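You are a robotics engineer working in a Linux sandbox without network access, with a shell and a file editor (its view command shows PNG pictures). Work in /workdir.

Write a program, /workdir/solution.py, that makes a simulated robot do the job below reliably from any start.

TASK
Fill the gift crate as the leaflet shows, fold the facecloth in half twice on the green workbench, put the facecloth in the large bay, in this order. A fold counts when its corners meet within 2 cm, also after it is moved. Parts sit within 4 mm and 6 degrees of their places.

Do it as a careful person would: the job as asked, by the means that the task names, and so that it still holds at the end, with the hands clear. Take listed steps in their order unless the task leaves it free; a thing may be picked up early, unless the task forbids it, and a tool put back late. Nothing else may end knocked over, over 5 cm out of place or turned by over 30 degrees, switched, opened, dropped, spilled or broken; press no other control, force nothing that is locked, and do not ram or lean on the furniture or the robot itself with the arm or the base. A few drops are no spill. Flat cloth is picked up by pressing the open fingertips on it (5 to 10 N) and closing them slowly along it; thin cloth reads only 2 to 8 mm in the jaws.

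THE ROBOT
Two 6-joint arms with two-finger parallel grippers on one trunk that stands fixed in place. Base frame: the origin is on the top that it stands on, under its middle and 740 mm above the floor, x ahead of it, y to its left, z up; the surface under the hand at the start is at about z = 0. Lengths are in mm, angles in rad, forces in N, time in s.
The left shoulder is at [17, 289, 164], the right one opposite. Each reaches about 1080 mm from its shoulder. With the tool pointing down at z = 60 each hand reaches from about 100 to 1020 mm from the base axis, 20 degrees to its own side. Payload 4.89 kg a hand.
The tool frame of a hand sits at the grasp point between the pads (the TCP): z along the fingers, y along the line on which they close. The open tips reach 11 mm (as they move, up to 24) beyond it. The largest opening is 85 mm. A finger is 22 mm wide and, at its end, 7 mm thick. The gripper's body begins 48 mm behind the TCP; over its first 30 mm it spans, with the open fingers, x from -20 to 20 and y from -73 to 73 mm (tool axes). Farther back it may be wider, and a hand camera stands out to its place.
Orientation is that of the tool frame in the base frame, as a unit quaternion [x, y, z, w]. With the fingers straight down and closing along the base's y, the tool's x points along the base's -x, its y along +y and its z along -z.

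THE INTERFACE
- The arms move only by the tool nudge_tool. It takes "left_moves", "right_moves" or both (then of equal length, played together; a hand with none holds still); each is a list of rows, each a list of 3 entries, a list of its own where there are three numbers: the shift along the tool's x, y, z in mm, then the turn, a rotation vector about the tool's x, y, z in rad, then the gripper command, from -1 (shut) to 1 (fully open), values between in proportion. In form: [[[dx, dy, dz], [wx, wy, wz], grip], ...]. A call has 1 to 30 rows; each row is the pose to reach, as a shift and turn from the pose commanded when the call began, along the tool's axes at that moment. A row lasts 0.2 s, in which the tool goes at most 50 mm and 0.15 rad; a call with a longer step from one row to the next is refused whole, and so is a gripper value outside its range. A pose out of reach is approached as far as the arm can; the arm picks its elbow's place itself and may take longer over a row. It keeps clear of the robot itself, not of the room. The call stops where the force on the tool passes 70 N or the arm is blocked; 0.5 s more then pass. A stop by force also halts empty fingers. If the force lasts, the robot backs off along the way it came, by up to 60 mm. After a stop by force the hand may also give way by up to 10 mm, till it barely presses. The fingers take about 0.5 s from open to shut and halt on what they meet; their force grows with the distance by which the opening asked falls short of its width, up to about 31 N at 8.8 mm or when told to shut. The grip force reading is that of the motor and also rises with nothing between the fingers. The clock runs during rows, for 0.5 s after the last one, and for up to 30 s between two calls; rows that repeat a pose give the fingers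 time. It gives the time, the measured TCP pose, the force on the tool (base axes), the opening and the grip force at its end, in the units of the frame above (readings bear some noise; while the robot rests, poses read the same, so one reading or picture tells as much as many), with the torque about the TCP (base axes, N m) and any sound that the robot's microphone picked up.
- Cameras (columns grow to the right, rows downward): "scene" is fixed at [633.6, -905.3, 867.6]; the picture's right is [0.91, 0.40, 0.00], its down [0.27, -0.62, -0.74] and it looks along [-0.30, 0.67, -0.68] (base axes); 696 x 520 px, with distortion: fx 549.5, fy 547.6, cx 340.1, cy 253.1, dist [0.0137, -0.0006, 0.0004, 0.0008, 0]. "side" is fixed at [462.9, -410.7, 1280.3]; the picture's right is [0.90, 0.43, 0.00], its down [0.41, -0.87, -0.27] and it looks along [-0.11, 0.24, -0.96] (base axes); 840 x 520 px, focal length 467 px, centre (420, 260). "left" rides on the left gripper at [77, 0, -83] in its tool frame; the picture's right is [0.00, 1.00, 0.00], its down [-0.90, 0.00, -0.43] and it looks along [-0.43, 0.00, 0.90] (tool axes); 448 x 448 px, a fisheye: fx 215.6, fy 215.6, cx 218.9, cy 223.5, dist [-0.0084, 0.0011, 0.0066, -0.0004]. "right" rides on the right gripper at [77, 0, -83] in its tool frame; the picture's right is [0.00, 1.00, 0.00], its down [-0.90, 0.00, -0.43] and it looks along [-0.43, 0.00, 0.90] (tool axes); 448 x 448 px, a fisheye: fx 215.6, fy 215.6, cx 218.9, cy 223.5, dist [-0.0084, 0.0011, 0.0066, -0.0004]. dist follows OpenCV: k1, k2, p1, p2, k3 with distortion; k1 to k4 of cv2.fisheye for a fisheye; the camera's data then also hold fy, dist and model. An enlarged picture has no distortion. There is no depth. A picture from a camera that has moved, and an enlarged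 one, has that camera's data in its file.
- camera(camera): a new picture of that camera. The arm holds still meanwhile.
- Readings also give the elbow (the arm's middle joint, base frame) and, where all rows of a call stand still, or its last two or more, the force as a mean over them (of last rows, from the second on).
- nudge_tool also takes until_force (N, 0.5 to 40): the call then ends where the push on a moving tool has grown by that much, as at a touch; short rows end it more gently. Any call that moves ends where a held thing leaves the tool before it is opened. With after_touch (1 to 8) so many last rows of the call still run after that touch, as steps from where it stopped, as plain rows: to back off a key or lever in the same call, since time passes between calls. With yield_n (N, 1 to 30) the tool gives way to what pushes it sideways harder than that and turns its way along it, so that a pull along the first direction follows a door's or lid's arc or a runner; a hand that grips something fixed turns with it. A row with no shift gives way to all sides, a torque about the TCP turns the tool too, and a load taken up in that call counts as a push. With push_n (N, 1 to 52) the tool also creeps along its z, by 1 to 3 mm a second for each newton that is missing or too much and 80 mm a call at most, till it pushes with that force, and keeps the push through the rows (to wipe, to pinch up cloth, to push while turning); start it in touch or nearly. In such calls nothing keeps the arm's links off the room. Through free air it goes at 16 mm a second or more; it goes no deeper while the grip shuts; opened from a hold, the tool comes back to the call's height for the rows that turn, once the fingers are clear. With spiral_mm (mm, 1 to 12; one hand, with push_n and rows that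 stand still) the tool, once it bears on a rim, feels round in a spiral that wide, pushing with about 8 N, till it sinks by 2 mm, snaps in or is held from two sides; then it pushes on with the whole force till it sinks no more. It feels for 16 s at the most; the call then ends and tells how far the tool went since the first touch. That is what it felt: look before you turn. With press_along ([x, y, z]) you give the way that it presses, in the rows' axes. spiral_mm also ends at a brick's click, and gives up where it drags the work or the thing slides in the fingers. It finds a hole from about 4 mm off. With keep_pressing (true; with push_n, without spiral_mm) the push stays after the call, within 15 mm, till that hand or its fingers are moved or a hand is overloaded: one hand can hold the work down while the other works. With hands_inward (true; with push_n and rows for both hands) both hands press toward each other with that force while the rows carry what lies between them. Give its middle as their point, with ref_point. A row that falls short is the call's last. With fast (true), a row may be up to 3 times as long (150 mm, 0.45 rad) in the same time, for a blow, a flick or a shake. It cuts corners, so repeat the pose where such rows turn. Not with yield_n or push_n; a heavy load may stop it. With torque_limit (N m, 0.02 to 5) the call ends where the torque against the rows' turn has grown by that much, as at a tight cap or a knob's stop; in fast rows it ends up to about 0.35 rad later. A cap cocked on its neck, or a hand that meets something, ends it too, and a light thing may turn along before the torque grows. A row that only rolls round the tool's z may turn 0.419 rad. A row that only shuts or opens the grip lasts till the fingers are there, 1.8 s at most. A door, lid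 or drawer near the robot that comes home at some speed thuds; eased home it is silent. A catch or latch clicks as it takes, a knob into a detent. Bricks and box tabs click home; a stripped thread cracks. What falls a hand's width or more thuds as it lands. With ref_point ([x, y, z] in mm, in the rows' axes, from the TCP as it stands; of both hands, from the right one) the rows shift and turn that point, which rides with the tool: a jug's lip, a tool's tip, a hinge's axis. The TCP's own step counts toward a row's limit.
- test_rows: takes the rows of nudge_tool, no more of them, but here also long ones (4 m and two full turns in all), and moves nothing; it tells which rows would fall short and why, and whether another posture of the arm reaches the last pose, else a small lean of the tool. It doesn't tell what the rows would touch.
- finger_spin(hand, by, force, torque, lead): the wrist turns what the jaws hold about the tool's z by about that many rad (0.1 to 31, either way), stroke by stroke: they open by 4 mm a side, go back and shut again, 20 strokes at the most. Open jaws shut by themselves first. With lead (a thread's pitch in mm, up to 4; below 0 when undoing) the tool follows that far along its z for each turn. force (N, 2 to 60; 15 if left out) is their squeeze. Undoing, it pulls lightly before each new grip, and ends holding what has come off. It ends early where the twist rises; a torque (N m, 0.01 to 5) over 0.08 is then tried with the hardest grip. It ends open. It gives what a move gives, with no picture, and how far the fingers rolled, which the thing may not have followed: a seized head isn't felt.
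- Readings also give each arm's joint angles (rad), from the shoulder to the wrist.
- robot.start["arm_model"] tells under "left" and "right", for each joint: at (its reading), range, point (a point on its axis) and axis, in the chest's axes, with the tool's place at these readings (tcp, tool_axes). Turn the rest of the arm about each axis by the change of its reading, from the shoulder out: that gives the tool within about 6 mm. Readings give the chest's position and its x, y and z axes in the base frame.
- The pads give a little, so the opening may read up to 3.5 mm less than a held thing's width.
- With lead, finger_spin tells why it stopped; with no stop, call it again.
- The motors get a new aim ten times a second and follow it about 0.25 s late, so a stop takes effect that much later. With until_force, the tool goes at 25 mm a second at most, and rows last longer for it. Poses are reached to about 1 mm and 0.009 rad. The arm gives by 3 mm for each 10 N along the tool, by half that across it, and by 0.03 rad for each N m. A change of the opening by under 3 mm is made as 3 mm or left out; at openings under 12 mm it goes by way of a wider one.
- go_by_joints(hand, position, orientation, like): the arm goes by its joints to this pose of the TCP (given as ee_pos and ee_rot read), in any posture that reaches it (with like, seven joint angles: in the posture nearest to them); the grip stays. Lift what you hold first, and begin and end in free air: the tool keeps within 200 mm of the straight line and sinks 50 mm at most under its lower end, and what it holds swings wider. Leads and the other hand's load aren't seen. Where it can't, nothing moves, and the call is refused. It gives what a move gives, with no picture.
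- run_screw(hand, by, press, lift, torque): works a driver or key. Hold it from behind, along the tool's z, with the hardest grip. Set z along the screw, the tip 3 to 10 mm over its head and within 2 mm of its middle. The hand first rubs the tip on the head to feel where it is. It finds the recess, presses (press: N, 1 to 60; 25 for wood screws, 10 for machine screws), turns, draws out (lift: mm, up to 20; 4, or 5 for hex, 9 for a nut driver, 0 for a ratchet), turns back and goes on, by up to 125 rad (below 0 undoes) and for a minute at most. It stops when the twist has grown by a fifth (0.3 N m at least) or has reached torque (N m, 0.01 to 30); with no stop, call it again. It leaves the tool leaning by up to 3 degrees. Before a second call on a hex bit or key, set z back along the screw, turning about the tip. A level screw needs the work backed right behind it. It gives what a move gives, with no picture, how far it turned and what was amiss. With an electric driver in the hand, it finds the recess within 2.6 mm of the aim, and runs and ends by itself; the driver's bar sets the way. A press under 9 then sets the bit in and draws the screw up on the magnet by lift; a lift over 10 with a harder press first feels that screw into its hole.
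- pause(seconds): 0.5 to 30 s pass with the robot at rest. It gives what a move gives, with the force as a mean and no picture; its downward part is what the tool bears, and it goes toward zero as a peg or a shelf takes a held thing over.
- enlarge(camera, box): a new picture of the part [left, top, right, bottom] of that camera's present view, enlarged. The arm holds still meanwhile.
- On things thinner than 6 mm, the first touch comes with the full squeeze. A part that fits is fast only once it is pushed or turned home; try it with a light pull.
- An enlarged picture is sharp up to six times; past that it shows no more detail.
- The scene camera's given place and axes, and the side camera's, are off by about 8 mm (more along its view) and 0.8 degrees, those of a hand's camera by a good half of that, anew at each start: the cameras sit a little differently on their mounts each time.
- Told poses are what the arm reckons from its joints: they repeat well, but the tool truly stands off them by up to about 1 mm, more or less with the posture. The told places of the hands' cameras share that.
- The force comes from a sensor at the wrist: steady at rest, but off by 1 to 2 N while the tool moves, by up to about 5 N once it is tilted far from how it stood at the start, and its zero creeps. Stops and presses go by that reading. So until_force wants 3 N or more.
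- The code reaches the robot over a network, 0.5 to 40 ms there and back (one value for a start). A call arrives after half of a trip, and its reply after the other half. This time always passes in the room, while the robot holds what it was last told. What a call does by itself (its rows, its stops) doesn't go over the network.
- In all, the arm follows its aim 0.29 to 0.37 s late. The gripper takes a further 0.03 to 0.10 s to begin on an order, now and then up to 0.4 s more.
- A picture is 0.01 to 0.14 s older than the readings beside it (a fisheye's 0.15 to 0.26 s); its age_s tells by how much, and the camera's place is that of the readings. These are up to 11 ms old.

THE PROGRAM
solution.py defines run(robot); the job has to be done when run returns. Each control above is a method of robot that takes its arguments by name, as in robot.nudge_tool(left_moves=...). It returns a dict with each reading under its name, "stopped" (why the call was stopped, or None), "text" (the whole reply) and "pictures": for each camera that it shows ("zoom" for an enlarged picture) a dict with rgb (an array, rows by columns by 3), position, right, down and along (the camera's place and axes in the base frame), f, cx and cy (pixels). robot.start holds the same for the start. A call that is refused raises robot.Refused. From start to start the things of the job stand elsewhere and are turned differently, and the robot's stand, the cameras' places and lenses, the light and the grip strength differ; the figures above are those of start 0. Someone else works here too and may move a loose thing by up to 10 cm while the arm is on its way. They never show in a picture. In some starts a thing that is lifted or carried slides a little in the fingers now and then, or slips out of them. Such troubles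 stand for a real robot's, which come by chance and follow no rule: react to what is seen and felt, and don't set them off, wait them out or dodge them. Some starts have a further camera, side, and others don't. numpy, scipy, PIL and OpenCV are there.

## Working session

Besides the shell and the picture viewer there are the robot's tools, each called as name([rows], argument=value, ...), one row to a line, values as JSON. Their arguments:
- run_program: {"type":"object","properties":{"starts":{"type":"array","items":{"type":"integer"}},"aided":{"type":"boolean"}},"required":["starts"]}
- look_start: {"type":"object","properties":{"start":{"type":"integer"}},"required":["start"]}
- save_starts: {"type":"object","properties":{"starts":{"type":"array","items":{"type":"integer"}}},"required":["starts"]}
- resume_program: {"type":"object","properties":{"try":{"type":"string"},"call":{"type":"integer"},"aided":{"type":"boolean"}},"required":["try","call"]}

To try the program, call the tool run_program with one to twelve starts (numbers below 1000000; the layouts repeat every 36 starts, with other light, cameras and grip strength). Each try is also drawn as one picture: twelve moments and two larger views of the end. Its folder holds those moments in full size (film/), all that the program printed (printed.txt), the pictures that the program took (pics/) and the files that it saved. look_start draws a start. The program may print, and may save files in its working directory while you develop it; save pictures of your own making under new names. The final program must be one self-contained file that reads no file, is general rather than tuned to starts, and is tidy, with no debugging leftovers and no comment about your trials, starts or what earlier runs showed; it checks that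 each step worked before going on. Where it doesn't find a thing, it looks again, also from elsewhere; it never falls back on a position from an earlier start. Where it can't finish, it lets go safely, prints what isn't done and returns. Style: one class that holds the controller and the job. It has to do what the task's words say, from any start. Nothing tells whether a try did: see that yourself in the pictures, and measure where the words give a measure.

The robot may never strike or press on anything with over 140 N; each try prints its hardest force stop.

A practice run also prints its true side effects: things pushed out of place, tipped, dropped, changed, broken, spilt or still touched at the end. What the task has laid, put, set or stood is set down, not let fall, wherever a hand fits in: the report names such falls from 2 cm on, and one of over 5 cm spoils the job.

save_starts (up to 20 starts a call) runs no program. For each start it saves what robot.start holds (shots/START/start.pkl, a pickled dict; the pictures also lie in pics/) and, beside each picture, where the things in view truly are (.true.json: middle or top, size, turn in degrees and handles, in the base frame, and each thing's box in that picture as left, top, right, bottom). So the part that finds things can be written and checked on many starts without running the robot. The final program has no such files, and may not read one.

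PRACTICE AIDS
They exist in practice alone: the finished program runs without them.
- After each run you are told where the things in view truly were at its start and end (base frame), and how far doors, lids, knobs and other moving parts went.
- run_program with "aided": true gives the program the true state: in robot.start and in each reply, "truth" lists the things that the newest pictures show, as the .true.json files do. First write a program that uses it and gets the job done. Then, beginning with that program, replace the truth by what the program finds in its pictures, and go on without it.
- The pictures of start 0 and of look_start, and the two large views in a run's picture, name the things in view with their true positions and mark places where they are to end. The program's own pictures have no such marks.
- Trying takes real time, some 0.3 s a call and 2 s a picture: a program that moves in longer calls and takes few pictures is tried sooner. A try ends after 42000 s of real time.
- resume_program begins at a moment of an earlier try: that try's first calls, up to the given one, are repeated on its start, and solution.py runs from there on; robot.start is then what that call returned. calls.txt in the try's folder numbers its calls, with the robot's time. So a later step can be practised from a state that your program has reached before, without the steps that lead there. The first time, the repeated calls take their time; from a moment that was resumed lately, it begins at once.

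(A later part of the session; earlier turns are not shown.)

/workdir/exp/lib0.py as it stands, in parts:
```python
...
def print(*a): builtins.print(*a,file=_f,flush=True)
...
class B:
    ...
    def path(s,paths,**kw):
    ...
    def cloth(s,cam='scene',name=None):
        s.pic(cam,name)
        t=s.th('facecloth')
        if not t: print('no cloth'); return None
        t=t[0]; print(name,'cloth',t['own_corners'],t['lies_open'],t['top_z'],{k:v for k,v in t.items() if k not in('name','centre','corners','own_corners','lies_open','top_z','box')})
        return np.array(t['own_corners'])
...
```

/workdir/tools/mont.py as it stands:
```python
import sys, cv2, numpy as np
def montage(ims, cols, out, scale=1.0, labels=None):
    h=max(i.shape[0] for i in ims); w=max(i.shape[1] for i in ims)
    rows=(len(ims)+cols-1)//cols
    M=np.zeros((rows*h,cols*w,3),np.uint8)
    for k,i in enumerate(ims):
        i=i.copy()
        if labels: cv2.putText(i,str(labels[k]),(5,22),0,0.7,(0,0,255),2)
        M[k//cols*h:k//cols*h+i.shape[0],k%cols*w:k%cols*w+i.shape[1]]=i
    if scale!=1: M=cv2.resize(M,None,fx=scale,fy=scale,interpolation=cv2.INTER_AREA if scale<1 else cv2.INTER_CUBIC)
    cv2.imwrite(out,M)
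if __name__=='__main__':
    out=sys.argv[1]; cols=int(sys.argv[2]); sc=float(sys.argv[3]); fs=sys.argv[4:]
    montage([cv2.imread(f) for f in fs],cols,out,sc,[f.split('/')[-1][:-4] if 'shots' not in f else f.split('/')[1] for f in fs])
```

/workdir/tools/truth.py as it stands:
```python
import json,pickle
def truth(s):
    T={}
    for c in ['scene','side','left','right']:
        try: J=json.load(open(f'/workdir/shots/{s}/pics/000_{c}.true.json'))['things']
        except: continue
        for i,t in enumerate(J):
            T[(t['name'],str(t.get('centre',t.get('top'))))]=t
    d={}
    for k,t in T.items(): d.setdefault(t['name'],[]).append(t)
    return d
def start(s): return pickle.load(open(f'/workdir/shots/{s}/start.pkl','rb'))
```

run_program(starts=[1,2,3,4,9,10], aided=true)

```text
start 1: the program ran to its end; ended at 167 s after 75 calls; force stops 0; side effects: none; picture: runs/006_start1/film.png
truly, at the start (base frame, mm): pine gift crate middle [558.0, 6.0, 20.0], turned 95.0 degrees; long divider middle [550.0, -183.0, 26.0], turned 180.0 degrees; short divider middle [649.0, -240.0, 26.0], turned 90.0 degrees; short divider middle [583.0, -240.0, 26.0], turned 90.0 degrees; short divider middle [517.0, -240.0, 26.0], turned 90.0 degrees; short divider middle [451.0, -240.0, 26.0], turned 90.0 degrees; pink serum bottle middle [649.0, -472.0, 42.0], turned 16.0 degrees; teal toner flask middle [743.0, -223.0, 48.0], turned -59.0 degrees; orange sun lotion bottle middle [569.0, -469.0, 20.0], turned 175.0 degrees; purple night cream jar middle [413.0, -454.0, 28.0], turned -86.0 degrees; blue cleanser bottle middle [600.0, -310.0, 47.0], turned -180.0 degrees; facecloth middle [524.0, 361.0, 23.0], its own corners [[501.0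, 292.0, 3.0], [581.0, 358.0, 3.0], [535.0, 511.0, 3.0], [458.0, 282.0, 3.0]], 30% lying open; green workbench top [350.0, 80.0, 0.0], turned 90.0 degrees; large bay top [585.0, 8.0, 5.0], turned 95.0 degrees; board of gift parts middle [550.0, -280.0, 8.0], turned 90.0 degrees; gift set leaflet middle [236.0, -42.0, 133.0], turned 76.0 degrees
truly, at the end (base frame, mm): pine gift crate middle [558.0, 6.0, 20.0], turned 95.0 degrees; long divider middle [550.0, -183.0, 26.0], turned 180.0 degrees; short divider middle [649.0, -240.0, 26.0], turned 90.0 degrees; short divider middle [583.0, -240.0, 26.0], turned 90.0 degrees; short divider middle [517.0, -240.0, 26.0], turned 90.0 degrees; short divider middle [451.0, -240.0, 26.0], turned 90.0 degrees; pink serum bottle middle [649.0, -472.0, 42.0], turned 16.0 degrees; teal toner flask middle [743.0, -223.0, 48.0], turned -59.0 degrees; orange sun lotion bottle middle [569.0, -469.0, 20.0], turned 175.0 degrees; purple night cream jar middle [413.0, -454.0, 28.0], turned -86.0 degrees; blue cleanser bottle middle [600.0, -310.0, 47.0], turned -180.0 degrees; facecloth middle [277.0, 462.0, 17.0], its own corners [[372.0, 299.0, 3.0], [310.0, 507.0, 6.0], [282.0, 639.0, 17.0], [316.0, 490.0, 23.0]], 34% lying open; green workbench top [350.0, 80.0, 0.0], turned 90.0 degrees; large bay top [585.0, 8.0, 5.0], turned 95.0 degrees; board of gift parts middle [550.0, -280.0, 8.0], turned 90.0 degrees; gift set leaflet middle [236.0, -42.0, 133.0], turned 76.0 degrees

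start 2: the program ran to its end; ended at 153 s after 75 calls; force stops 0; side effects: none; picture: runs/006_start2/film.png
truly, at the start (base frame, mm): pine gift crate middle [516.0, -31.0, 20.0], turned 78.0 degrees; long divider middle [500.0, -233.0, 26.0], turned 180.0 degrees; short divider middle [599.0, -290.0, 26.0], turned 90.0 degrees; short divider middle [533.0, -290.0, 26.0], turned 90.0 degrees; short divider middle [467.0, -290.0, 26.0], turned 90.0 degrees; short divider middle [401.0, -290.0, 26.0], turned 90.0 degrees; pink serum bottle middle [299.0, -336.0, 19.0], turned 94.0 degrees; teal toner flask middle [572.0, -514.0, 48.0], turned 75.0 degrees; orange sun lotion bottle middle [667.0, -449.0, 43.0], turned 83.0 degrees; purple night cream jar middle [572.0, -428.0, 36.0], turned -107.0 degrees; blue cleanser bottle middle [550.0, -360.0, 47.0], turned -180.0 degrees; facecloth middle [513.0, 338.0, 25.0], its own corners [[485.0, 275.0, 6.0], [567.0, 337.0, 3.0], [532.0, 495.0, 3.0], [461.0, 271.0, 3.0]], 29% lying open; green workbench top [300.0, 30.0, 0.0], turned 90.0 degrees; large bay top [542.0, -37.0, 5.0], turned 78.0 degrees; board of gift parts middle [500.0, -330.0, 8.0], turned 90.0 degrees; gift set leaflet middle [189.0, -76.0, 133.0], turned 82.0 degrees
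truly, at the end (base frame, mm): pine gift crate middle [516.0, -31.0, 20.0], turned 78.0 degrees; long divider middle [500.0, -233.0, 26.0], turned 180.0 degrees; short divider middle [599.0, -290.0, 26.0], turned 90.0 degrees; short divider middle [533.0, -290.0, 26.0], turned 90.0 degrees; short divider middle [467.0, -290.0, 26.0], turned 90.0 degrees; short divider middle [401.0, -290.0, 26.0], turned 90.0 degrees; pink serum bottle middle [299.0, -336.0, 19.0], turned 94.0 degrees; teal toner flask middle [572.0, -514.0, 48.0], turned 75.0 degrees; orange sun lotion bottle middle [667.0, -449.0, 43.0], turned 83.0 degrees; purple night cream jar middle [572.0, -428.0, 36.0], turned -107.0 degrees; blue cleanser bottle middle [550.0, -360.0, 47.0], turned -180.0 degrees; facecloth middle [391.0, 332.0, 8.0], its own corners [[517.0, 500.0, 10.0], [363.0, 263.0, 3.0], [247.0, 195.0, 4.0], [524.0, 223.0, 8.0]], 63% lying open; green workbench top [300.0, 30.0, 0.0], turned 90.0 degrees; large bay top [542.0, -37.0, 5.0], turned 78.0 degrees; board of gift parts middle [500.0, -330.0, 8.0], turned 90.0 degrees; gift set leaflet middle [189.0, -76.0, 133.0], turned 82.0 degrees

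start 3: the program ran to its end; ended at 136 s after 75 calls; force stops 0; side effects: none; picture: runs/006_start3/film.png
truly, at the start (base frame, mm): pine gift crate middle [559.0, -109.0, 20.0], turned 86.0 degrees; long divider middle [550.0, -283.0, 26.0], turned 180.0 degrees; short divider middle [649.0, -340.0, 26.0], turned 90.0 degrees; short divider middle [583.0, -340.0, 26.0], turned 90.0 degrees; short divider middle [517.0, -340.0, 26.0], turned 90.0 degrees; short divider middle [451.0, -340.0, 26.0], turned 90.0 degrees; pink serum bottle middle [384.0, -299.0, 42.0], turned -180.0 degrees; teal toner flask middle [415.0, -533.0, 48.0], turned 8.0 degrees; orange sun lotion bottle middle [718.0, -316.0, 43.0], turned 166.0 degrees; purple night cream jar middle [629.0, -552.0, 28.0], turned -175.0 degrees; blue cleanser bottle middle [600.0, -410.0, 47.0], turned -180.0 degrees; facecloth middle [523.0, 285.0, 25.0], its own corners [[519.0, 210.0, 3.0], [574.0, 295.0, 3.0], [490.0, 437.0, 3.0], [495.0, 206.0, 3.0]], 29% lying open; green workbench top [350.0, -20.0, 0.0], turned 90.0 degrees; large bay top [586.0, -111.0, 5.0], turned 86.0 degrees; board of gift parts middle [550.0, -380.0, 8.0], turned 90.0 degrees; gift set leaflet middle [222.0, -118.0, 133.0], turned 82.0 degrees
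truly, at the end (base frame, mm): pine gift crate middle [559.0, -109.0, 20.0], turned 86.0 degrees; long divider middle [550.0, -283.0, 26.0], turned 180.0 degrees; short divider middle [649.0, -340.0, 26.0], turned 90.0 degrees; short divider middle [583.0, -340.0, 26.0], turned 90.0 degrees; short divider middle [517.0, -340.0, 26.0], turned 90.0 degrees; short divider middle [451.0, -340.0, 26.0], turned 90.0 degrees; pink serum bottle middle [384.0, -299.0, 42.0], turned -180.0 degrees; teal toner flask middle [415.0, -533.0, 48.0], turned 8.0 degrees; orange sun lotion bottle middle [718.0, -316.0, 43.0], turned 166.0 degrees; purple night cream jar middle [629.0, -552.0, 28.0], turned -175.0 degrees; blue cleanser bottle middle [600.0, -410.0, 47.0], turned -180.0 degrees; facecloth middle [435.0, 227.0, 10.0], its own corners [[371.0, 416.0, 10.0], [447.0, 271.0, 3.0], [475.0, 31.0, 10.0], [598.0, 284.0, 7.0]], 62% lying open; green workbench top [350.0, -20.0, 0.0], turned 90.0 degrees; large bay top [586.0, -111.0, 5.0], turned 86.0 degrees; board of gift parts middle [550.0, -380.0, 8.0], turned 90.0 degrees; gift set leaflet middle [222.0, -118.0, 133.0], turned 82.0 degrees

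start 4: the program ran to its end; ended at 142 s after 75 calls; force stops 0; side effects: none; picture: runs/006_start4/film.png
truly, at the start (base frame, mm): pine gift crate middle [554.0, 58.0, 20.0], turned 89.0 degrees; long divider middle [550.0, -133.0, 26.0], turned 180.0 degrees; short divider middle [649.0, -190.0, 26.0], turned 90.0 degrees; short divider middle [583.0, -190.0, 26.0], turned 90.0 degrees; short divider middle [517.0, -190.0, 26.0], turned 90.0 degrees; short divider middle [451.0, -190.0, 26.0], turned 90.0 degrees; pink serum bottle middle [519.0, -402.0, 42.0], turned 133.0 degrees; teal toner flask middle [665.0, -301.0, 56.0], turned 161.0 degrees; orange sun lotion bottle middle [649.0, -413.0, 43.0], turned -71.0 degrees; purple night cream jar middle [316.0, -283.0, 28.0], turned 38.0 degrees; blue cleanser bottle middle [600.0, -260.0, 47.0], turned 180.0 degrees; facecloth middle [524.0, 447.0, 25.0], its own corners [[507.0, 374.0, 3.0], [570.0, 452.0, 3.0], [510.0, 599.0, 3.0], [492.0, 371.0, 3.0]], 29% lying open; green workbench top [350.0, 130.0, 0.0], turned 90.0 degrees; large bay top [581.0, 57.0, 5.0], turned 89.0 degrees; board of gift parts middle [550.0, -230.0, 8.0], turned 90.0 degrees; gift set leaflet middle [235.0, 39.0, 133.0], turned 82.0 degrees
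truly, at the end (base frame, mm): pine gift crate middle [554.0, 58.0, 20.0], turned 89.0 degrees; long divider middle [550.0, -133.0, 26.0], turned 180.0 degrees; short divider middle [649.0, -190.0, 26.0], turned 90.0 degrees; short divider middle [583.0, -190.0, 26.0], turned 90.0 degrees; short divider middle [517.0, -190.0, 26.0], turned 90.0 degrees; short divider middle [451.0, -190.0, 26.0], turned 90.0 degrees; pink serum bottle middle [519.0, -402.0, 42.0], turned 133.0 degrees; teal toner flask middle [665.0, -301.0, 56.0], turned 161.0 degrees; orange sun lotion bottle middle [649.0, -413.0, 43.0], turned -71.0 degrees; purple night cream jar middle [316.0, -283.0, 28.0], turned 38.0 degrees; blue cleanser bottle middle [600.0, -260.0, 47.0], turned 180.0 degrees; facecloth middle [307.0, 525.0, 12.0], its own corners [[434.0, 370.0, 3.0], [276.0, 610.0, 37.0], [227.0, 689.0, 15.0], [386.0, 585.0, 3.0]], 42% lying open; green workbench top [350.0, 130.0, 0.0], turned 90.0 degrees; large bay top [581.0, 57.0, 5.0], turned 89.0 degrees; board of gift parts middle [550.0, -230.0, 8.0], turned 90.0 degrees

start 9: the program ran to its end; ended at 136 s after 75 calls; force stops 0; side effects: none; picture: runs/006_start9/film.png
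truly, at the start (base frame, mm): pine gift crate middle [501.0, 2.0, 20.0], turned 93.0 degrees; long divider middle [485.0, -146.0, 13.0], turned 3.0 degrees; short divider middle [601.0, -235.0, 26.0], turned 91.0 degrees; short divider middle [535.0, -235.0, 26.0], turned 91.0 degrees; short divider middle [469.0, -236.0, 26.0], turned 91.0 degrees; short divider middle [403.0, -236.0, 26.0], turned 91.0 degrees; pink serum bottle middle [399.0, -454.0, 42.0], turned -111.0 degrees; teal toner flask middle [269.0, -316.0, 48.0], turned -173.0 degrees; orange sun lotion bottle middle [520.0, -465.0, 43.0], turned 135.0 degrees; purple night cream jar middle [630.0, -435.0, 28.0], turned 115.0 degrees; blue cleanser bottle middle [553.0, -305.0, 47.0], turned -179.0 degrees; facecloth middle [430.0, 373.0, 23.0], its own corners [[376.0, 327.0, 3.0], [478.0, 349.0, 3.0], [503.0, 503.0, 3.0], [316.0, 351.0, 3.0]], 32% lying open; green workbench top [300.0, 80.0, 0.0], turned 90.0 degrees; large bay top [528.0, 4.0, 5.0], turned 93.0 degrees; board of gift parts middle [502.0, -275.0, 8.0], turned 91.0 degrees; gift set leaflet middle [198.0, -50.0, 133.0], turned 93.0 degrees
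truly, at the end (base frame, mm): pine gift crate middle [501.0, 2.0, 20.0], turned 93.0 degrees; long divider middle [485.0, -146.0, 13.0], turned 3.0 degrees; short divider middle [601.0, -235.0, 26.0], turned 91.0 degrees; short divider middle [535.0, -235.0, 26.0], turned 91.0 degrees; short divider middle [469.0, -236.0, 26.0], turned 91.0 degrees; short divider middle [403.0, -236.0, 26.0], turned 91.0 degrees; pink serum bottle middle [399.0, -454.0, 42.0], turned -111.0 degrees; teal toner flask middle [269.0, -316.0, 48.0], turned -173.0 degrees; orange sun lotion bottle middle [520.0, -465.0, 43.0], turned 135.0 degrees; purple night cream jar middle [630.0, -435.0, 28.0], turned 115.0 degrees; blue cleanser bottle middle [553.0, -305.0, 47.0], turned -179.0 degrees; facecloth middle [412.0, 462.0, 11.0], its own corners [[415.0, 268.0, 4.0], [542.0, 447.0, 3.0], [443.0, 645.0, 3.0], [435.0, 496.0, 3.0]], 50% lying open; green workbench top [300.0, 80.0, 0.0], turned 90.0 degrees; large bay top [528.0, 4.0, 5.0], turned 93.0 degrees; board of gift parts middle [502.0, -275.0, 8.0], turned 91.0 degrees

start 10: the program ran to its end; ended at 140 s after 75 calls; force stops 0; side effects: none; picture: runs/006_start10/film.png
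truly, at the start (base frame, mm): pine gift crate middle [568.0, -4.0, 20.0], turned 92.0 degrees; long divider middle [550.0, -183.0, 26.0], turned 180.0 degrees; short divider middle [649.0, -240.0, 26.0], turned 90.0 degrees; short divider middle [583.0, -240.0, 26.0], turned 90.0 degrees; short divider middle [517.0, -240.0, 26.0], turned 90.0 degrees; short divider middle [451.0, -240.0, 26.0], turned 90.0 degrees; pink serum bottle middle [309.0, -291.0, 42.0], turned -103.0 degrees; teal toner flask middle [353.0, -440.0, 48.0], turned -94.0 degrees; orange sun lotion bottle middle [530.0, -466.0, 20.0], turned 177.0 degrees; purple night cream jar middle [456.0, -443.0, 21.0], turned -1.0 degrees; blue cleanser bottle middle [600.0, -310.0, 47.0], turned 180.0 degrees; facecloth middle [581.0, 328.0, 23.0], its own corners [[520.0, 277.0, 3.0], [619.0, 304.0, 3.0], [641.0, 460.0, 3.0], [464.0, 312.0, 3.0]], 31% lying open; green workbench top [350.0, 80.0, 0.0], turned 90.0 degrees; large bay top [595.0, -3.0, 5.0], turned 92.0 degrees; board of gift parts middle [550.0, -280.0, 8.0], turned 90.0 degrees; gift set leaflet middle [227.0, -20.0, 133.0], turned 71.0 degrees
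truly, at the end (base frame, mm): pine gift crate middle [568.0, -4.0, 20.0], turned 92.0 degrees; long divider middle [550.0, -183.0, 26.0], turned 180.0 degrees; short divider middle [649.0, -240.0, 26.0], turned 90.0 degrees; short divider middle [583.0, -240.0, 26.0], turned 90.0 degrees; short divider middle [517.0, -240.0, 26.0], turned 90.0 degrees; short divider middle [451.0, -240.0, 26.0], turned 90.0 degrees; pink serum bottle middle [309.0, -291.0, 42.0], turned -103.0 degrees; teal toner flask middle [353.0, -440.0, 48.0], turned -94.0 degrees; orange sun lotion bottle middle [530.0, -466.0, 20.0], turned 177.0 degrees; purple night cream jar middle [456.0, -443.0, 21.0], turned -1.0 degrees; blue cleanser bottle middle [600.0, -310.0, 47.0], turned 180.0 degrees; facecloth middle [441.0, 321.0, 3.0], its own corners [[350.0, 502.0, 5.0], [634.0, 406.0, 3.0], [516.0, 131.0, 4.0], [250.0, 237.0, 6.0]], 97% lying open; green workbench top [350.0, 80.0, 0.0], turned 90.0 degrees; large bay top [595.0, -3.0, 5.0], turned 92.0 degrees; board of gift parts middle [550.0, -280.0, 8.0], turned 90.0 degrees; gift set leaflet middle [227.0, -20.0, 133.0], turned 71.0 degrees
```

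```bash
cd /workdir; ls -l --time-style=full-iso runs/006*/{solution.py,g6.png} | cut -c40-; python3 tools/mont.py view/a.png 7 0.62 $(for R in runs/006*; do echo $R/g{0,1,2,3,4,5,6}.png; done); cat runs/006_start2/log.txt
```

```text
-01 09:51:00.145834855 +0000 runs/006_start1/g6.png
-01 09:42:17.814023712 +0000 runs/006_start1/solution.py
-01 09:49:31.493850813 +0000 runs/006_start10/g6.png
-01 09:42:17.099760225 +0000 runs/006_start10/solution.py
-01 09:51:18.973835543 +0000 runs/006_start2/g6.png
-01 09:42:36.138876490 +0000 runs/006_start2/solution.py
-01 09:50:20.085833391 +0000 runs/006_start3/g6.png
-01 09:42:18.487617832 +0000 runs/006_start3/solution.py
-01 09:49:04.981830646 +0000 runs/006_start4/g6.png
-01 09:42:18.717205848 +0000 runs/006_start4/solution.py
-01 09:50:15.777833234 +0000 runs/006_start9/g6.png
-01 09:42:17.511756560 +0000 runs/006_start9/solution.py
7.2 left [527.9, 460.0, 23.3] [1.3, 0.6, 2.8] 55.5 0.6
15.1 left [528.3, 460.6, 27.1] [-1.5, 0.1, 8.5] 6.8 7.7
mode 1
g0 cloth [[405.0, 483.0, 59.0], [475.0, 596.0, 217.0], [479.0, 569.0, 429.0], [438.0, 565.0, 174.0]] 0.11 440.0 {}
g1 35.2 [[408.0, 495.0, 3.0], [538.0, 257.0, 3.0], [483.0, 111.0, 12.0], [565.0, 388.0, 3.0]] 0.52 30.0
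40.5 left [535.8, 367.8, 24.7] [1.2, -0.4, 3.0] 50.4 0.6
48.5 left [535.7, 368.2, 27.4] [-0.6, 1.2, 8.3] 5.2 8.5
53.0 left [621.9, 337.5, 29.5] [1.6, -0.5, 1.0] 5.2 8.0
g2 57.5 [[491.0, 507.0, 3.0], [549.0, 246.0, 3.0], [497.0, 117.0, 3.0], [661.0, 343.0, 8.0]] 0.6 30.0
62.8 left [524.1, 245.8, 27.7] [0.4, 0.9, 2.1] 50.4 0.7
71.0 left [524.6, 245.3, 30.2] [2.5, -0.9, 7.0] 7.2 12.9
77.2 left [313.7, 309.5, 37.1] [-0.9, -2.2, 20.3] 4.8 34.2
g3 83.2 [[482.0, 489.0, 4.0], [318.0, 302.0, 14.0], [277.0, 198.0, 3.0], [412.0, 235.0, 7.0]] 0.44 48.0
88.9 left [457.2, 463.7, 24.5] [1.2, 0.3, 2.0] 50.4 0.6
96.6 left [457.2, 464.5, 27.1] [1.4, 1.9, 5.6] 8.4 13.7
100.3 left [483.3, 489.8, 29.9] [0.8, -0.5, 2.2] 7.6 10.5
g4 105.2 [[514.0, 511.0, 5.0], [325.0, 308.0, 6.0], [247.0, 226.0, 3.0], [469.0, 257.0, 8.0]] 0.5 44.0
111.3 left [269.9, 252.0, 24.4] [0.9, 0.5, 3.2] 50.4 1.0
120.6 left [270.0, 252.3, 27.1] [-0.4, 0.4, 7.3] 7.6 7.7
124.2 left [256.7, 236.4, 31.0] [1.2, 0.6, 0.5] 6.4 4.2
g5 129.4 [[499.0, 519.0, 5.0], [333.0, 298.0, 3.0], [226.0, 216.0, 3.0], [473.0, 255.0, 8.0]] 0.53 38.0
135.0 left [447.7, 278.5, 24.6] [0.3, -0.3, 2.9] 50.4 0.5
144.5 left [448.0, 278.2, 27.7] [1.5, 2.2, 7.0] 6.4 4.7
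148.6 left [495.5, 247.3, 29.6] [0.9, -0.4, 1.0] 6.0 4.4
g6 153.1 [[517.0, 500.0, 10.0], [363.0, 263.0, 3.0], [247.0, 195.0, 4.0], [524.0, 223.0, 8.0]] 0.63 30.0
```

View /workdir/view/a.png

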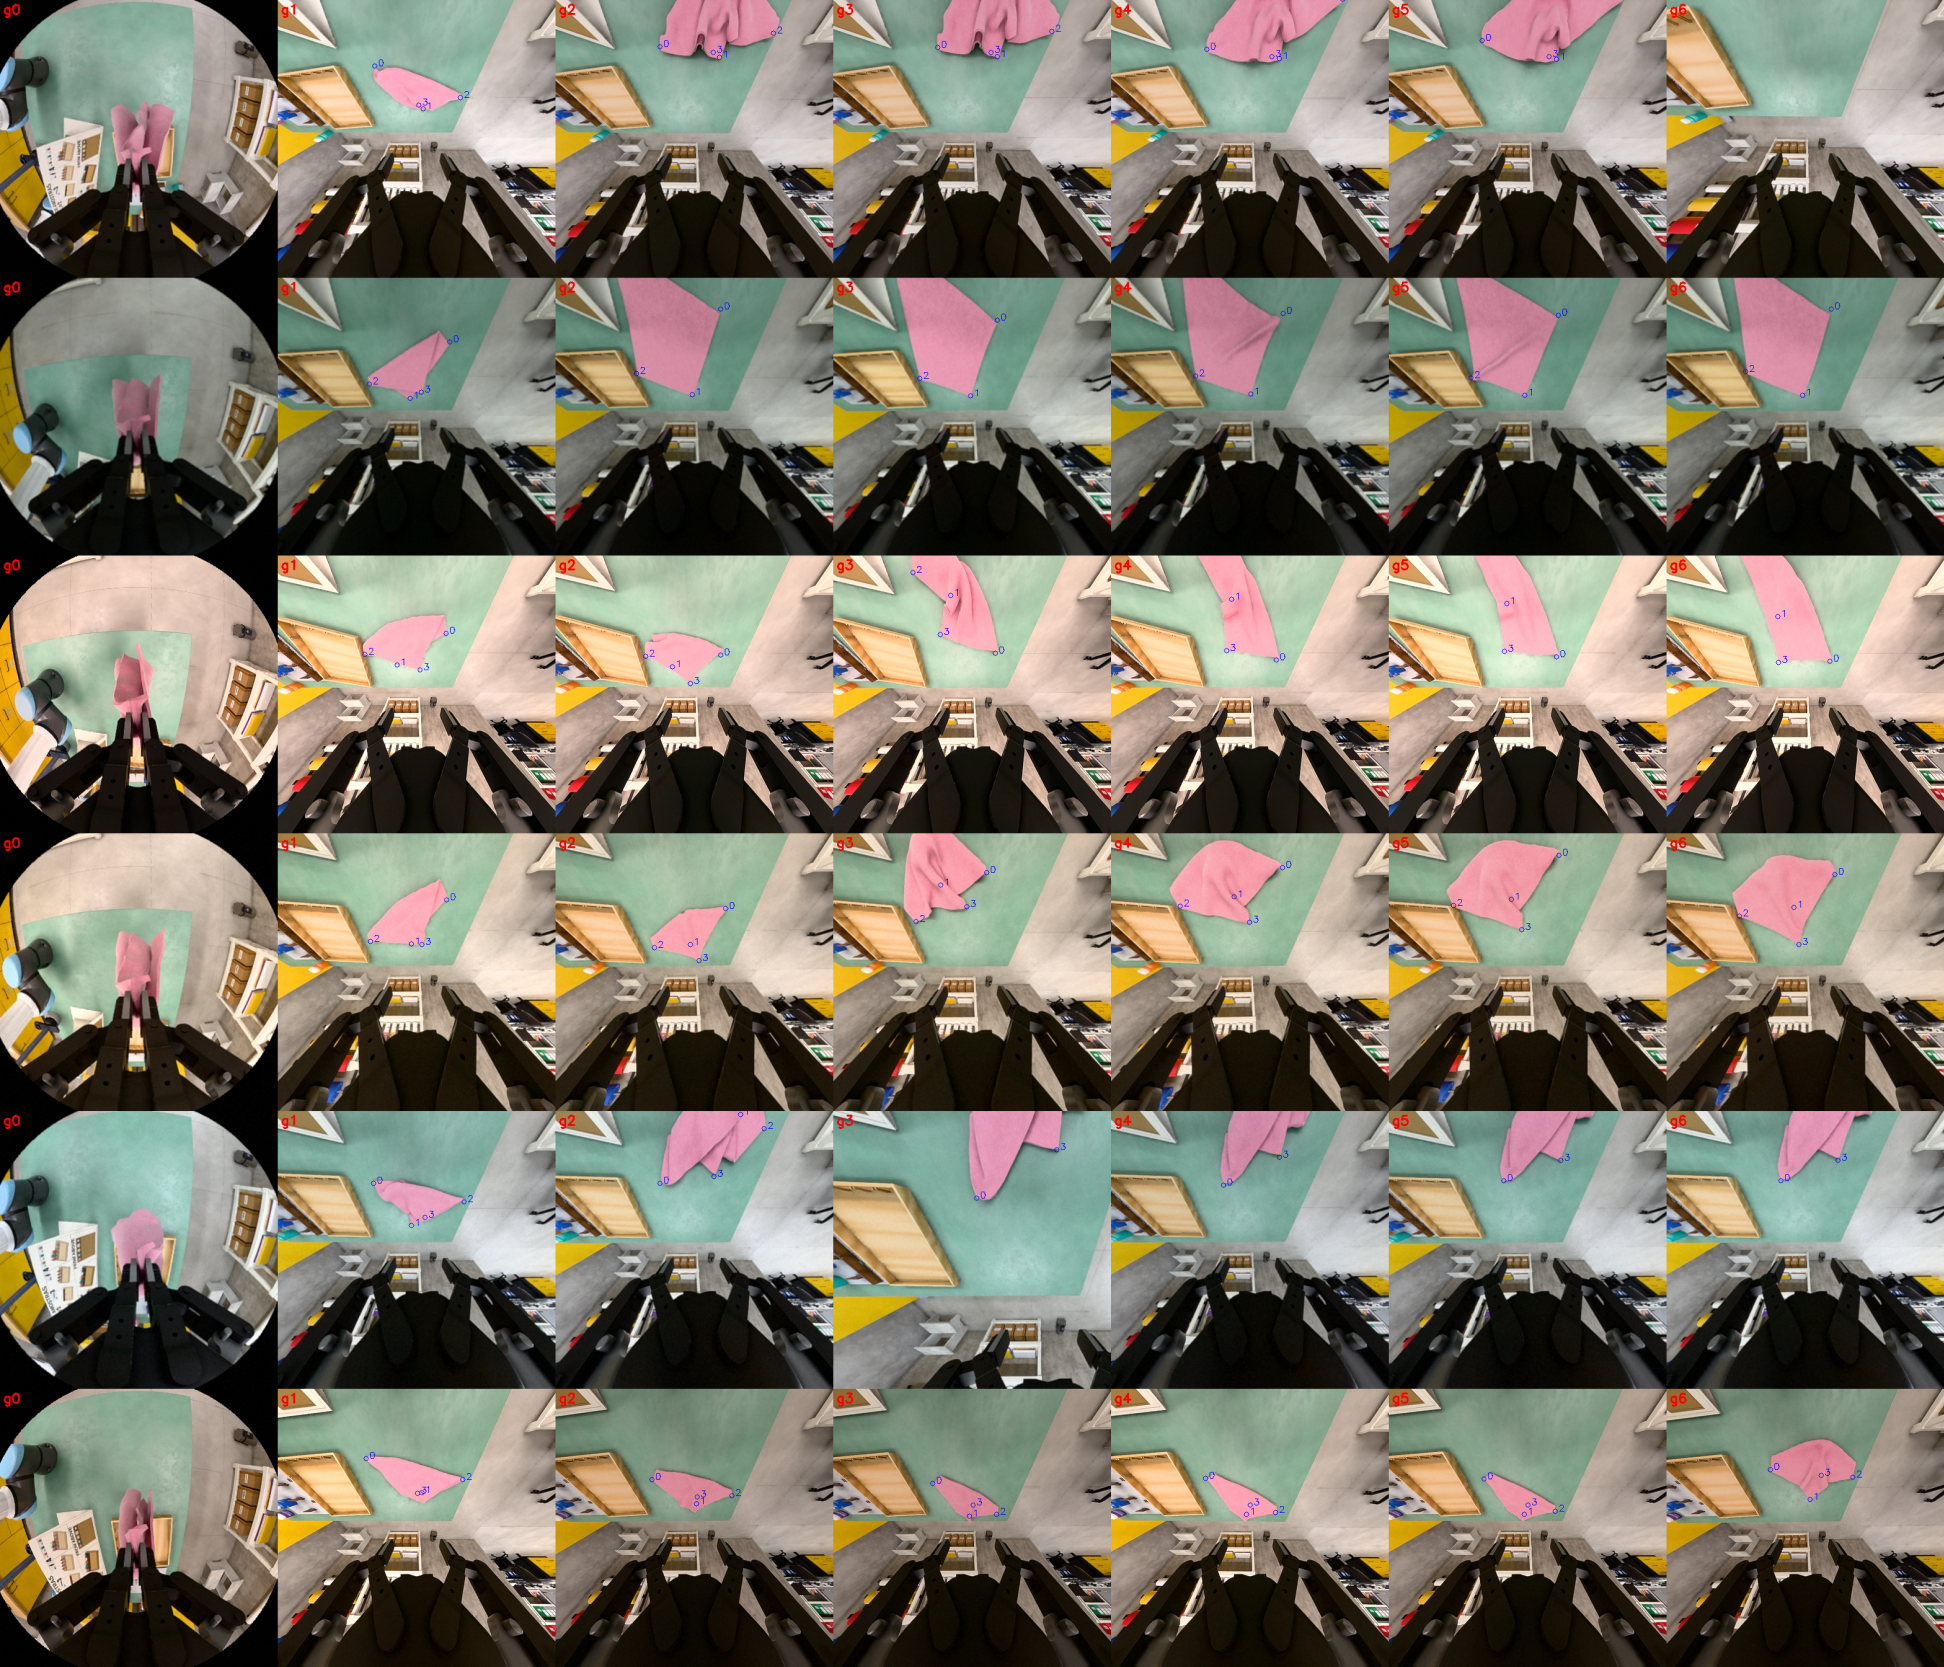

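```bash
cd /workdir/tools; cat > arm.py <<'E'
import numpy as np
def arm(side,p,R):
    s=1 if side=='right' else -1
    B=np.array([60,-420*s,164.]); z=R[:,2]
    W=np.array(p)-142*z; d=W-B; r=np.hypot(d[0],d[1])
    phi=np.arctan2(d[1],d[0])-s*np.arcsin(134/r)
    e=np.array([np.cos(phi),np.sin(phi),0]); n=s*np.array([-e[1],e[0],0])
    a=s*np.cross(z,n); a/=np.linalg.norm(a)
    W2=W-100*a; W1=W2-127*n
    u,v=(W1-B)@e,W1[2]-164; D=np.hypot(u,v)
    if D>816: return None
    el=np.arctan2(v,u)+np.arccos((425**2+D*D-392**2)/(2*425*D))
    S=B+138*n; E=S+425*(np.cos(el)*e+[0,0,np.sin(el)])
    return dict(phi=phi,lean=np.pi/2-el,D=D,caps=[(S,E,50),(E-131*n,W1,40),(W1,W2,45),(W2,W,45),(W,W+94*z,45)])
def leaf_pts(c,yaw,back=45):
    y=np.radians(yaw); w=np.array([np.cos(y),np.sin(y),0]); n=np.array([w[1],-w[0],0])
    c=np.array([c[0],c[1],0.])
    return np.array([c+w*a+n*(96.5-(96.5+back)*t)+[0,0,265*t] for a in np.linspace(-210,210,43) for t in np.linspace(0,1,15)])
def clear(A,P):
    out=[]
    for a,b,r in A['caps']:
        t=np.clip((P-a)@(b-a)/((b-a)@(b-a)),0,1); out.append(np.linalg.norm(P-a-t[:,None]*(b-a),axis=1).min()-r)
    return out
E
python3 - <<'E'
from truth import *; from arm import *
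D=np.diag([-1.,1,-1])
st=start(0); print(arm('right',st['right_ee_pos'],D)['lean'],arm('left',st['left_ee_pos'],D)['lean'])
print(clear(arm('right',[550,-253,130],D),leaf_pts([189,-76],82)))
for s in range(36):
    d=truth(s)
    if 'gift set leaflet' not in d: continue
    L=d['gift set leaflet'][0]; P=leaf_pts(L['centre'],L['yaw'])
    o=[]
    for n in d:
        if any(w in n for w in('bottle','flask','jar','divider')):
            for t in d[n]:
                p=list(t['centre']); p[2]=max(t['foot_top_z'][1]-(5 if 'div' in n else 25),22)
                o.append('%s%d'%(n[0],min(clear(arm('right',p,D),P))))
    c=d['pine gift crate'][0]; y=np.radians(c['yaw']); w=np.array([np.cos(y),np.sin(y),0]); n=np.array([w[1],-w[0],0])
    o2=[int(min(clear(arm('right',np.array(c['centre'])-n*95+w*k+[0,0,15],D),P))) for k in(-100,0,100)]
    o3=[int(min(clear(arm('left',np.array(c['centre'])+n*27+w*k+[0,0,15],D),P))) for k in(-60,60)]
    print(s,' '.join(o),o2,o3)
E
```

```text
-0.4229979323164006 0.35417316002962496
[np.float64(-22.293444869053825), np.float64(247.3958294068874), np.float64(248.76438929213862), np.float64(248.76438929213862), np.float64(290.83202290644005)]
0 l-27 s-44 s-34 s-24 s-16 p-42 t-37 o-38 p-38 b-45 [17, 34, 44] [76, 106]
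1 l0 s-8 s-3 s3 s12 p14 t-11 o16 p20 b1 [21, 30, 34] [67, 86]
2 l-33 s-41 s-44 s-41 s-34 p-35 t-26 o-31 p-32 b-38 [11, 19, 19] [56, 73]
3 l-19 s-46 s-36 s-27 s-20 p9 t-44 o-45 p-44 b-47 [14, 31, 41] [44, 87]
4 l64 s58 s64 s72 s81 p86 t73 o85 p69 b72 [77, 67, 49] [50, 48]
8 l-8 s-37 s-24 s-13 s-4 p-42 t-46 o-47 p-43 b-34 [31, 39, 40] [67, 98]
9 l22 s-10 s3 s16 s28 p1 t0 o-1 p-6 b-2 [53, 65, 68] [40, 59]
10 l18 s20 s22 s23 s26 p36 t37 o35 p35 b27 [22, 21, 14] [63, 79]
11 l-5 s-31 s-22 s-14 s-9 p-39 t-40 o-43 p-45 b-31 [25, 46, 58] [64, 101]/workdir/tools/arm.py:12: RuntimeWarning: invalid value encountered in arccos
  el=np.arctan2(v,u)+np.arccos((425**2+D*D-392**2)/(2*425*D))
Traceback (most recent call last):
  File "<stdin>", line 14, in <module>
ValueError: cannot convert float NaN to integer
```

```bash
cd /workdir/tools; sed -i 's/np.array(p)-142\*z/np.array(p)-242*z/; s/W+94\*z/W+194*z/; s/if D>816/if D>816 or D<100/' arm.py
python3 - <<'E'
from truth import *; from arm import *
D=np.diag([-1.,1,-1])
st=start(0); print(arm('right',st['right_ee_pos'],D)['lean'],arm('left',st['left_ee_pos'],D)['lean'])
print(clear(arm('right',[550,-253,130],D),leaf_pts([189,-76],82))[0])
def mc(side,p,P):
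    A=arm(side,p,D)
    return 999 if A is None else int(min(clear(A,P)))
for s in range(36):
    d=truth(s)
    if 'gift set leaflet' not in d: continue
    L=d['gift set leaflet'][0]; P=leaf_pts(L['centre'],L['yaw'])
    o=[]
    for n in d:
        if any(w in n for w in('bottle','flask','jar','divider')):
            for t in d[n]:
                p=list(t['centre']); p[2]=max(t['foot_top_z'][1]-(5 if 'div' in n else 25),22)
                o.append('%s%d'%(n[0],mc('right',p,P)))
    c=d['pine gift crate'][0]; y=np.radians(c['yaw']); w=np.array([np.cos(y),np.sin(y),0]); n=np.array([w[1],-w[0],0])
    o2=[mc('right',np.array(c['centre'])-n*95+w*k+[0,0,15],P) for k in(-100,0,100)]
    o3=[mc('left',np.array(c['centre'])+n*27+w*k+[0,0,15],P) for k in(-60,60)]
    print(s,' '.join(o),o2,o3)
E
```

```text
-0.45845891756986923 0.27892912236461953
-2.900852826983467
0 l-1 s-19 s-5 s8 s23 p-38 t-30 o12 p-47 b-21 [49, 61, 66] [117, 145]
1 l27 s3 s15 s29 s44 p14 t-7 o15 p15 b11 [55, 62, 61] [106, 126]
2 l-4 s-37 s-23 s-10 s4 p4 t-28 o-32 p-34 b-35 [42, 44, 41] [93, 106]
3 l9 s-23 s-9 s3 s15 p48 t-40 o-30 p-46 b-23 [48, 61, 67] [83, 124]
4 l90 s72 s83 s97 s112 p87 t78 o85 p71 b83 [113, 102, 85] [84, 84]
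8 l21 s-12 s2 s17 s32 p-37 t-11 o-44 p-43 b-10 [63, 68, 66] [102, 127]
9 l57 s17 s34 s52 s69 p7 t17 o1 p-6 b23 [89, 94, 94] [72, 88]
10 l33 s24 s28 s35 s45 p64 t30 o35 p35 b30 [51, 52, 45] [102, 120]
11 l27 s-5 s7 s19 s31 p-16 t-46 o-8 p-19 b-6 [64, 82, 90] [92, 127]
12 l-11 s-10 s4 s18 s33 p10 t5 o-23 p-7 b-9 [68, 78, 81] [87, 107]
14 l17 s-16 s-2 s11 s26 p-23 t-24 o-29 p39 b-15 [55, 66, 70] [76, 97]
15 l71 s35 s54 s72 s90 p31 t37 o13 p31 b45 [109, 113, 109] [63, 79]
16 l38 s3 s21 s38 s56 p59 t22 o-13 p-11 b11 [70, 76, 76] [78, 99]
17 l11 s36 s51 s63 s56 p-8 t-3 o30 p47 b38 [78, 87, 96] [114, 176]
18 l86 s50 s69 s88 s82 p36 t67 o51 p16 b61 [112, 114, 115] [57, 76]
19 l93 s58 s77 s96 s79 p69 t45 o101 p55 b70 [98, 98, 98] [64, 81]
22 l22 s-11 s3 s18 s33 p26 t-39 o-43 p-37 b-9 [62, 74, 78] [105, 137]
23 l13 s29 s46 s63 s82 p51 t30 o48 p25 b39 [90, 97, 90] [50, 55]
24 l123 s85 s107 s102 s44 p61 t71 o66 p92 b99 [65, 92, 119] [66, 85]
25 l-44 s-11 s3 s18 s33 p30 t-20 o-35 p-18 b-10 [61, 72, 75] [95, 120]
26 l35 s0 s15 s29 s42 p8 t17 o-40 p-24 b1 [75, 86, 71] [104, 148]
28 l32 s1 s17 s33 s49 p-7 t1 o6 p-13 b9 [71, 76, 75] [100, 117]
29 l46 s12 s27 s41 s54 p5 t-22 o-22 p51 b15 [92, 99, 98] [93, 127]
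30 l9 s-23 s-10 s1 s13 p5 t-24 o-43 p-42 b-26 [52, 69, 77] [108, 146]
31 l45 s25 s35 s47 s61 p31 t36 o37 p21 b33 [74, 68, 54] [65, 69]
33 l1 s37 s53 s68 s66 p23 t4 o5 p14 b42 [102, 114, 123] [95, 136]
34 l50 s40 s60 s79 s87 p18 t38 o28 p59 b51 [86, 93, 99] [81, 98]
35 l70 s21 s40 s58 s76 p36 t24 o27 p3 b30 [98, 103, 100] [67, 85]
```

```bash
cd /workdir
python3 - <<'E'
import pickle,numpy as np
for f in ['runs/004_start2/log.pkl','runs/006_start2/log.pkl']:
  for e in pickle.load(open(f,'rb')):
    if e['box'] is not None and e['cam'] in('left','right'):
        p=e['pic']; b=np.array([int(x) for x in e['box']],float)
        def tan(u,v):
            d=np.array([u-218.9,v-223.5])/215.6; r=np.hypot(*d); return d*np.tan(r)/r
        C=np.array([tan(b[i],b[j]) for i in(0,2) for j in(1,3)])
        print(b,p['f'],'got',np.round([-p['cx']/p['f'],-p['cy']/p['f'],(448-p['cx'])/p['f'],(448-p['cy'])/p['f']],3),'corners',C.min(0).round(3),C.max(0).round(3))
E
python3 - <<'E'
import sys; sys.path.insert(0,'tools')
from truth import *; from mont import montage
import cv2,numpy as np
ims=[];L=[]
for s,name in [(5,'long divider'),(9,'long divider'),(12,'long divider'),(34,'long divider'),(35,'long divider'),(29,'purple night cream jar'),(32,'purple night cream jar'),(17,'long divider'),(23,'long divider'),(11,'orange sun lotion bottle')]:
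    for c in ['right','side']:
        J=[t for t in json.load(open(f'shots/{s}/pics/000_{c}.true.json'))['things'] if t['name']==name]
        im=cv2.imread(f'shots/{s}/pics/000_{c}.png')
        if J:
            b=J[0]['box']; cx,cy=(b[0]+b[2])//2,(b[1]+b[3])//2
            im=cv2.getRectSubPix(im,(190,190),(cx,cy))
        ims.append(cv2.resize(im,(380,380),interpolation=cv2.INTER_CUBIC)); L.append(s)
montage(ims,5,'view/a.png',1,L)
E
```

```text
[ 89.  61. 289. 261.] 335.9 got [-0.905 -1.131  0.429  0.202] corners [-0.901 -1.127] [0.425 0.201]
[119.  53. 319. 253.] 337.8 got [-0.662 -1.153  0.664  0.173] corners [-0.659 -1.126] [0.661 0.149]
[145. 120. 235. 210.] 926.1 got [-0.396 -0.546  0.088 -0.062] corners [-0.389 -0.545] [ 0.081 -0.063]
[208. 105. 244. 141.] 1671.3 got [-0.097 -0.644  0.171 -0.376] corners [-0.056 -0.616] [ 0.13  -0.403]
[147. 174. 183. 210.] 1671.3 got [-0.395 -0.287 -0.127 -0.019] corners [-0.353 -0.243] [-0.168 -0.063]
[187.  85. 277. 175.] 821.8 got [-0.197 -0.774  0.348 -0.229] corners [-0.174 -0.771] [ 0.324 -0.231]
[226. 113. 262. 149.] 1671.3 got [-0.005 -0.6    0.263 -0.332] corners [ 0.034 -0.571] [ 0.223 -0.36 ]
[ 95.   0. 345. 221.] 104.4 got [-2.144 -2.144  2.148  2.148] corners [-1.195 -2.177] [ 1.228 -0.013]
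[ 93.   0. 343. 219.] 104.4 got [-2.144 -2.144  2.148  2.148] corners [-1.225 -2.175] [ 1.198 -0.024]
[ 93.   0. 343. 221.] 104.4 got [-2.144 -2.144  2.148  2.148] corners [-1.225 -2.175] [ 1.198 -0.013]
[ 94.   0. 344. 220.] 104.4 got [-2.144 -2.144  2.148  2.148] corners [-1.21  -2.167] [ 1.213 -0.018]
[ 93.   0. 343. 220.] 104.4 got [-2.144 -2.144  2.148  2.148] corners [-1.225 -2.175] [ 1.198 -0.018]
[ 94.   0. 344. 220.] 104.4 got [-2.144 -2.144  2.148  2.148] corners [-1.21  -2.167] [ 1.213 -0.018]
```

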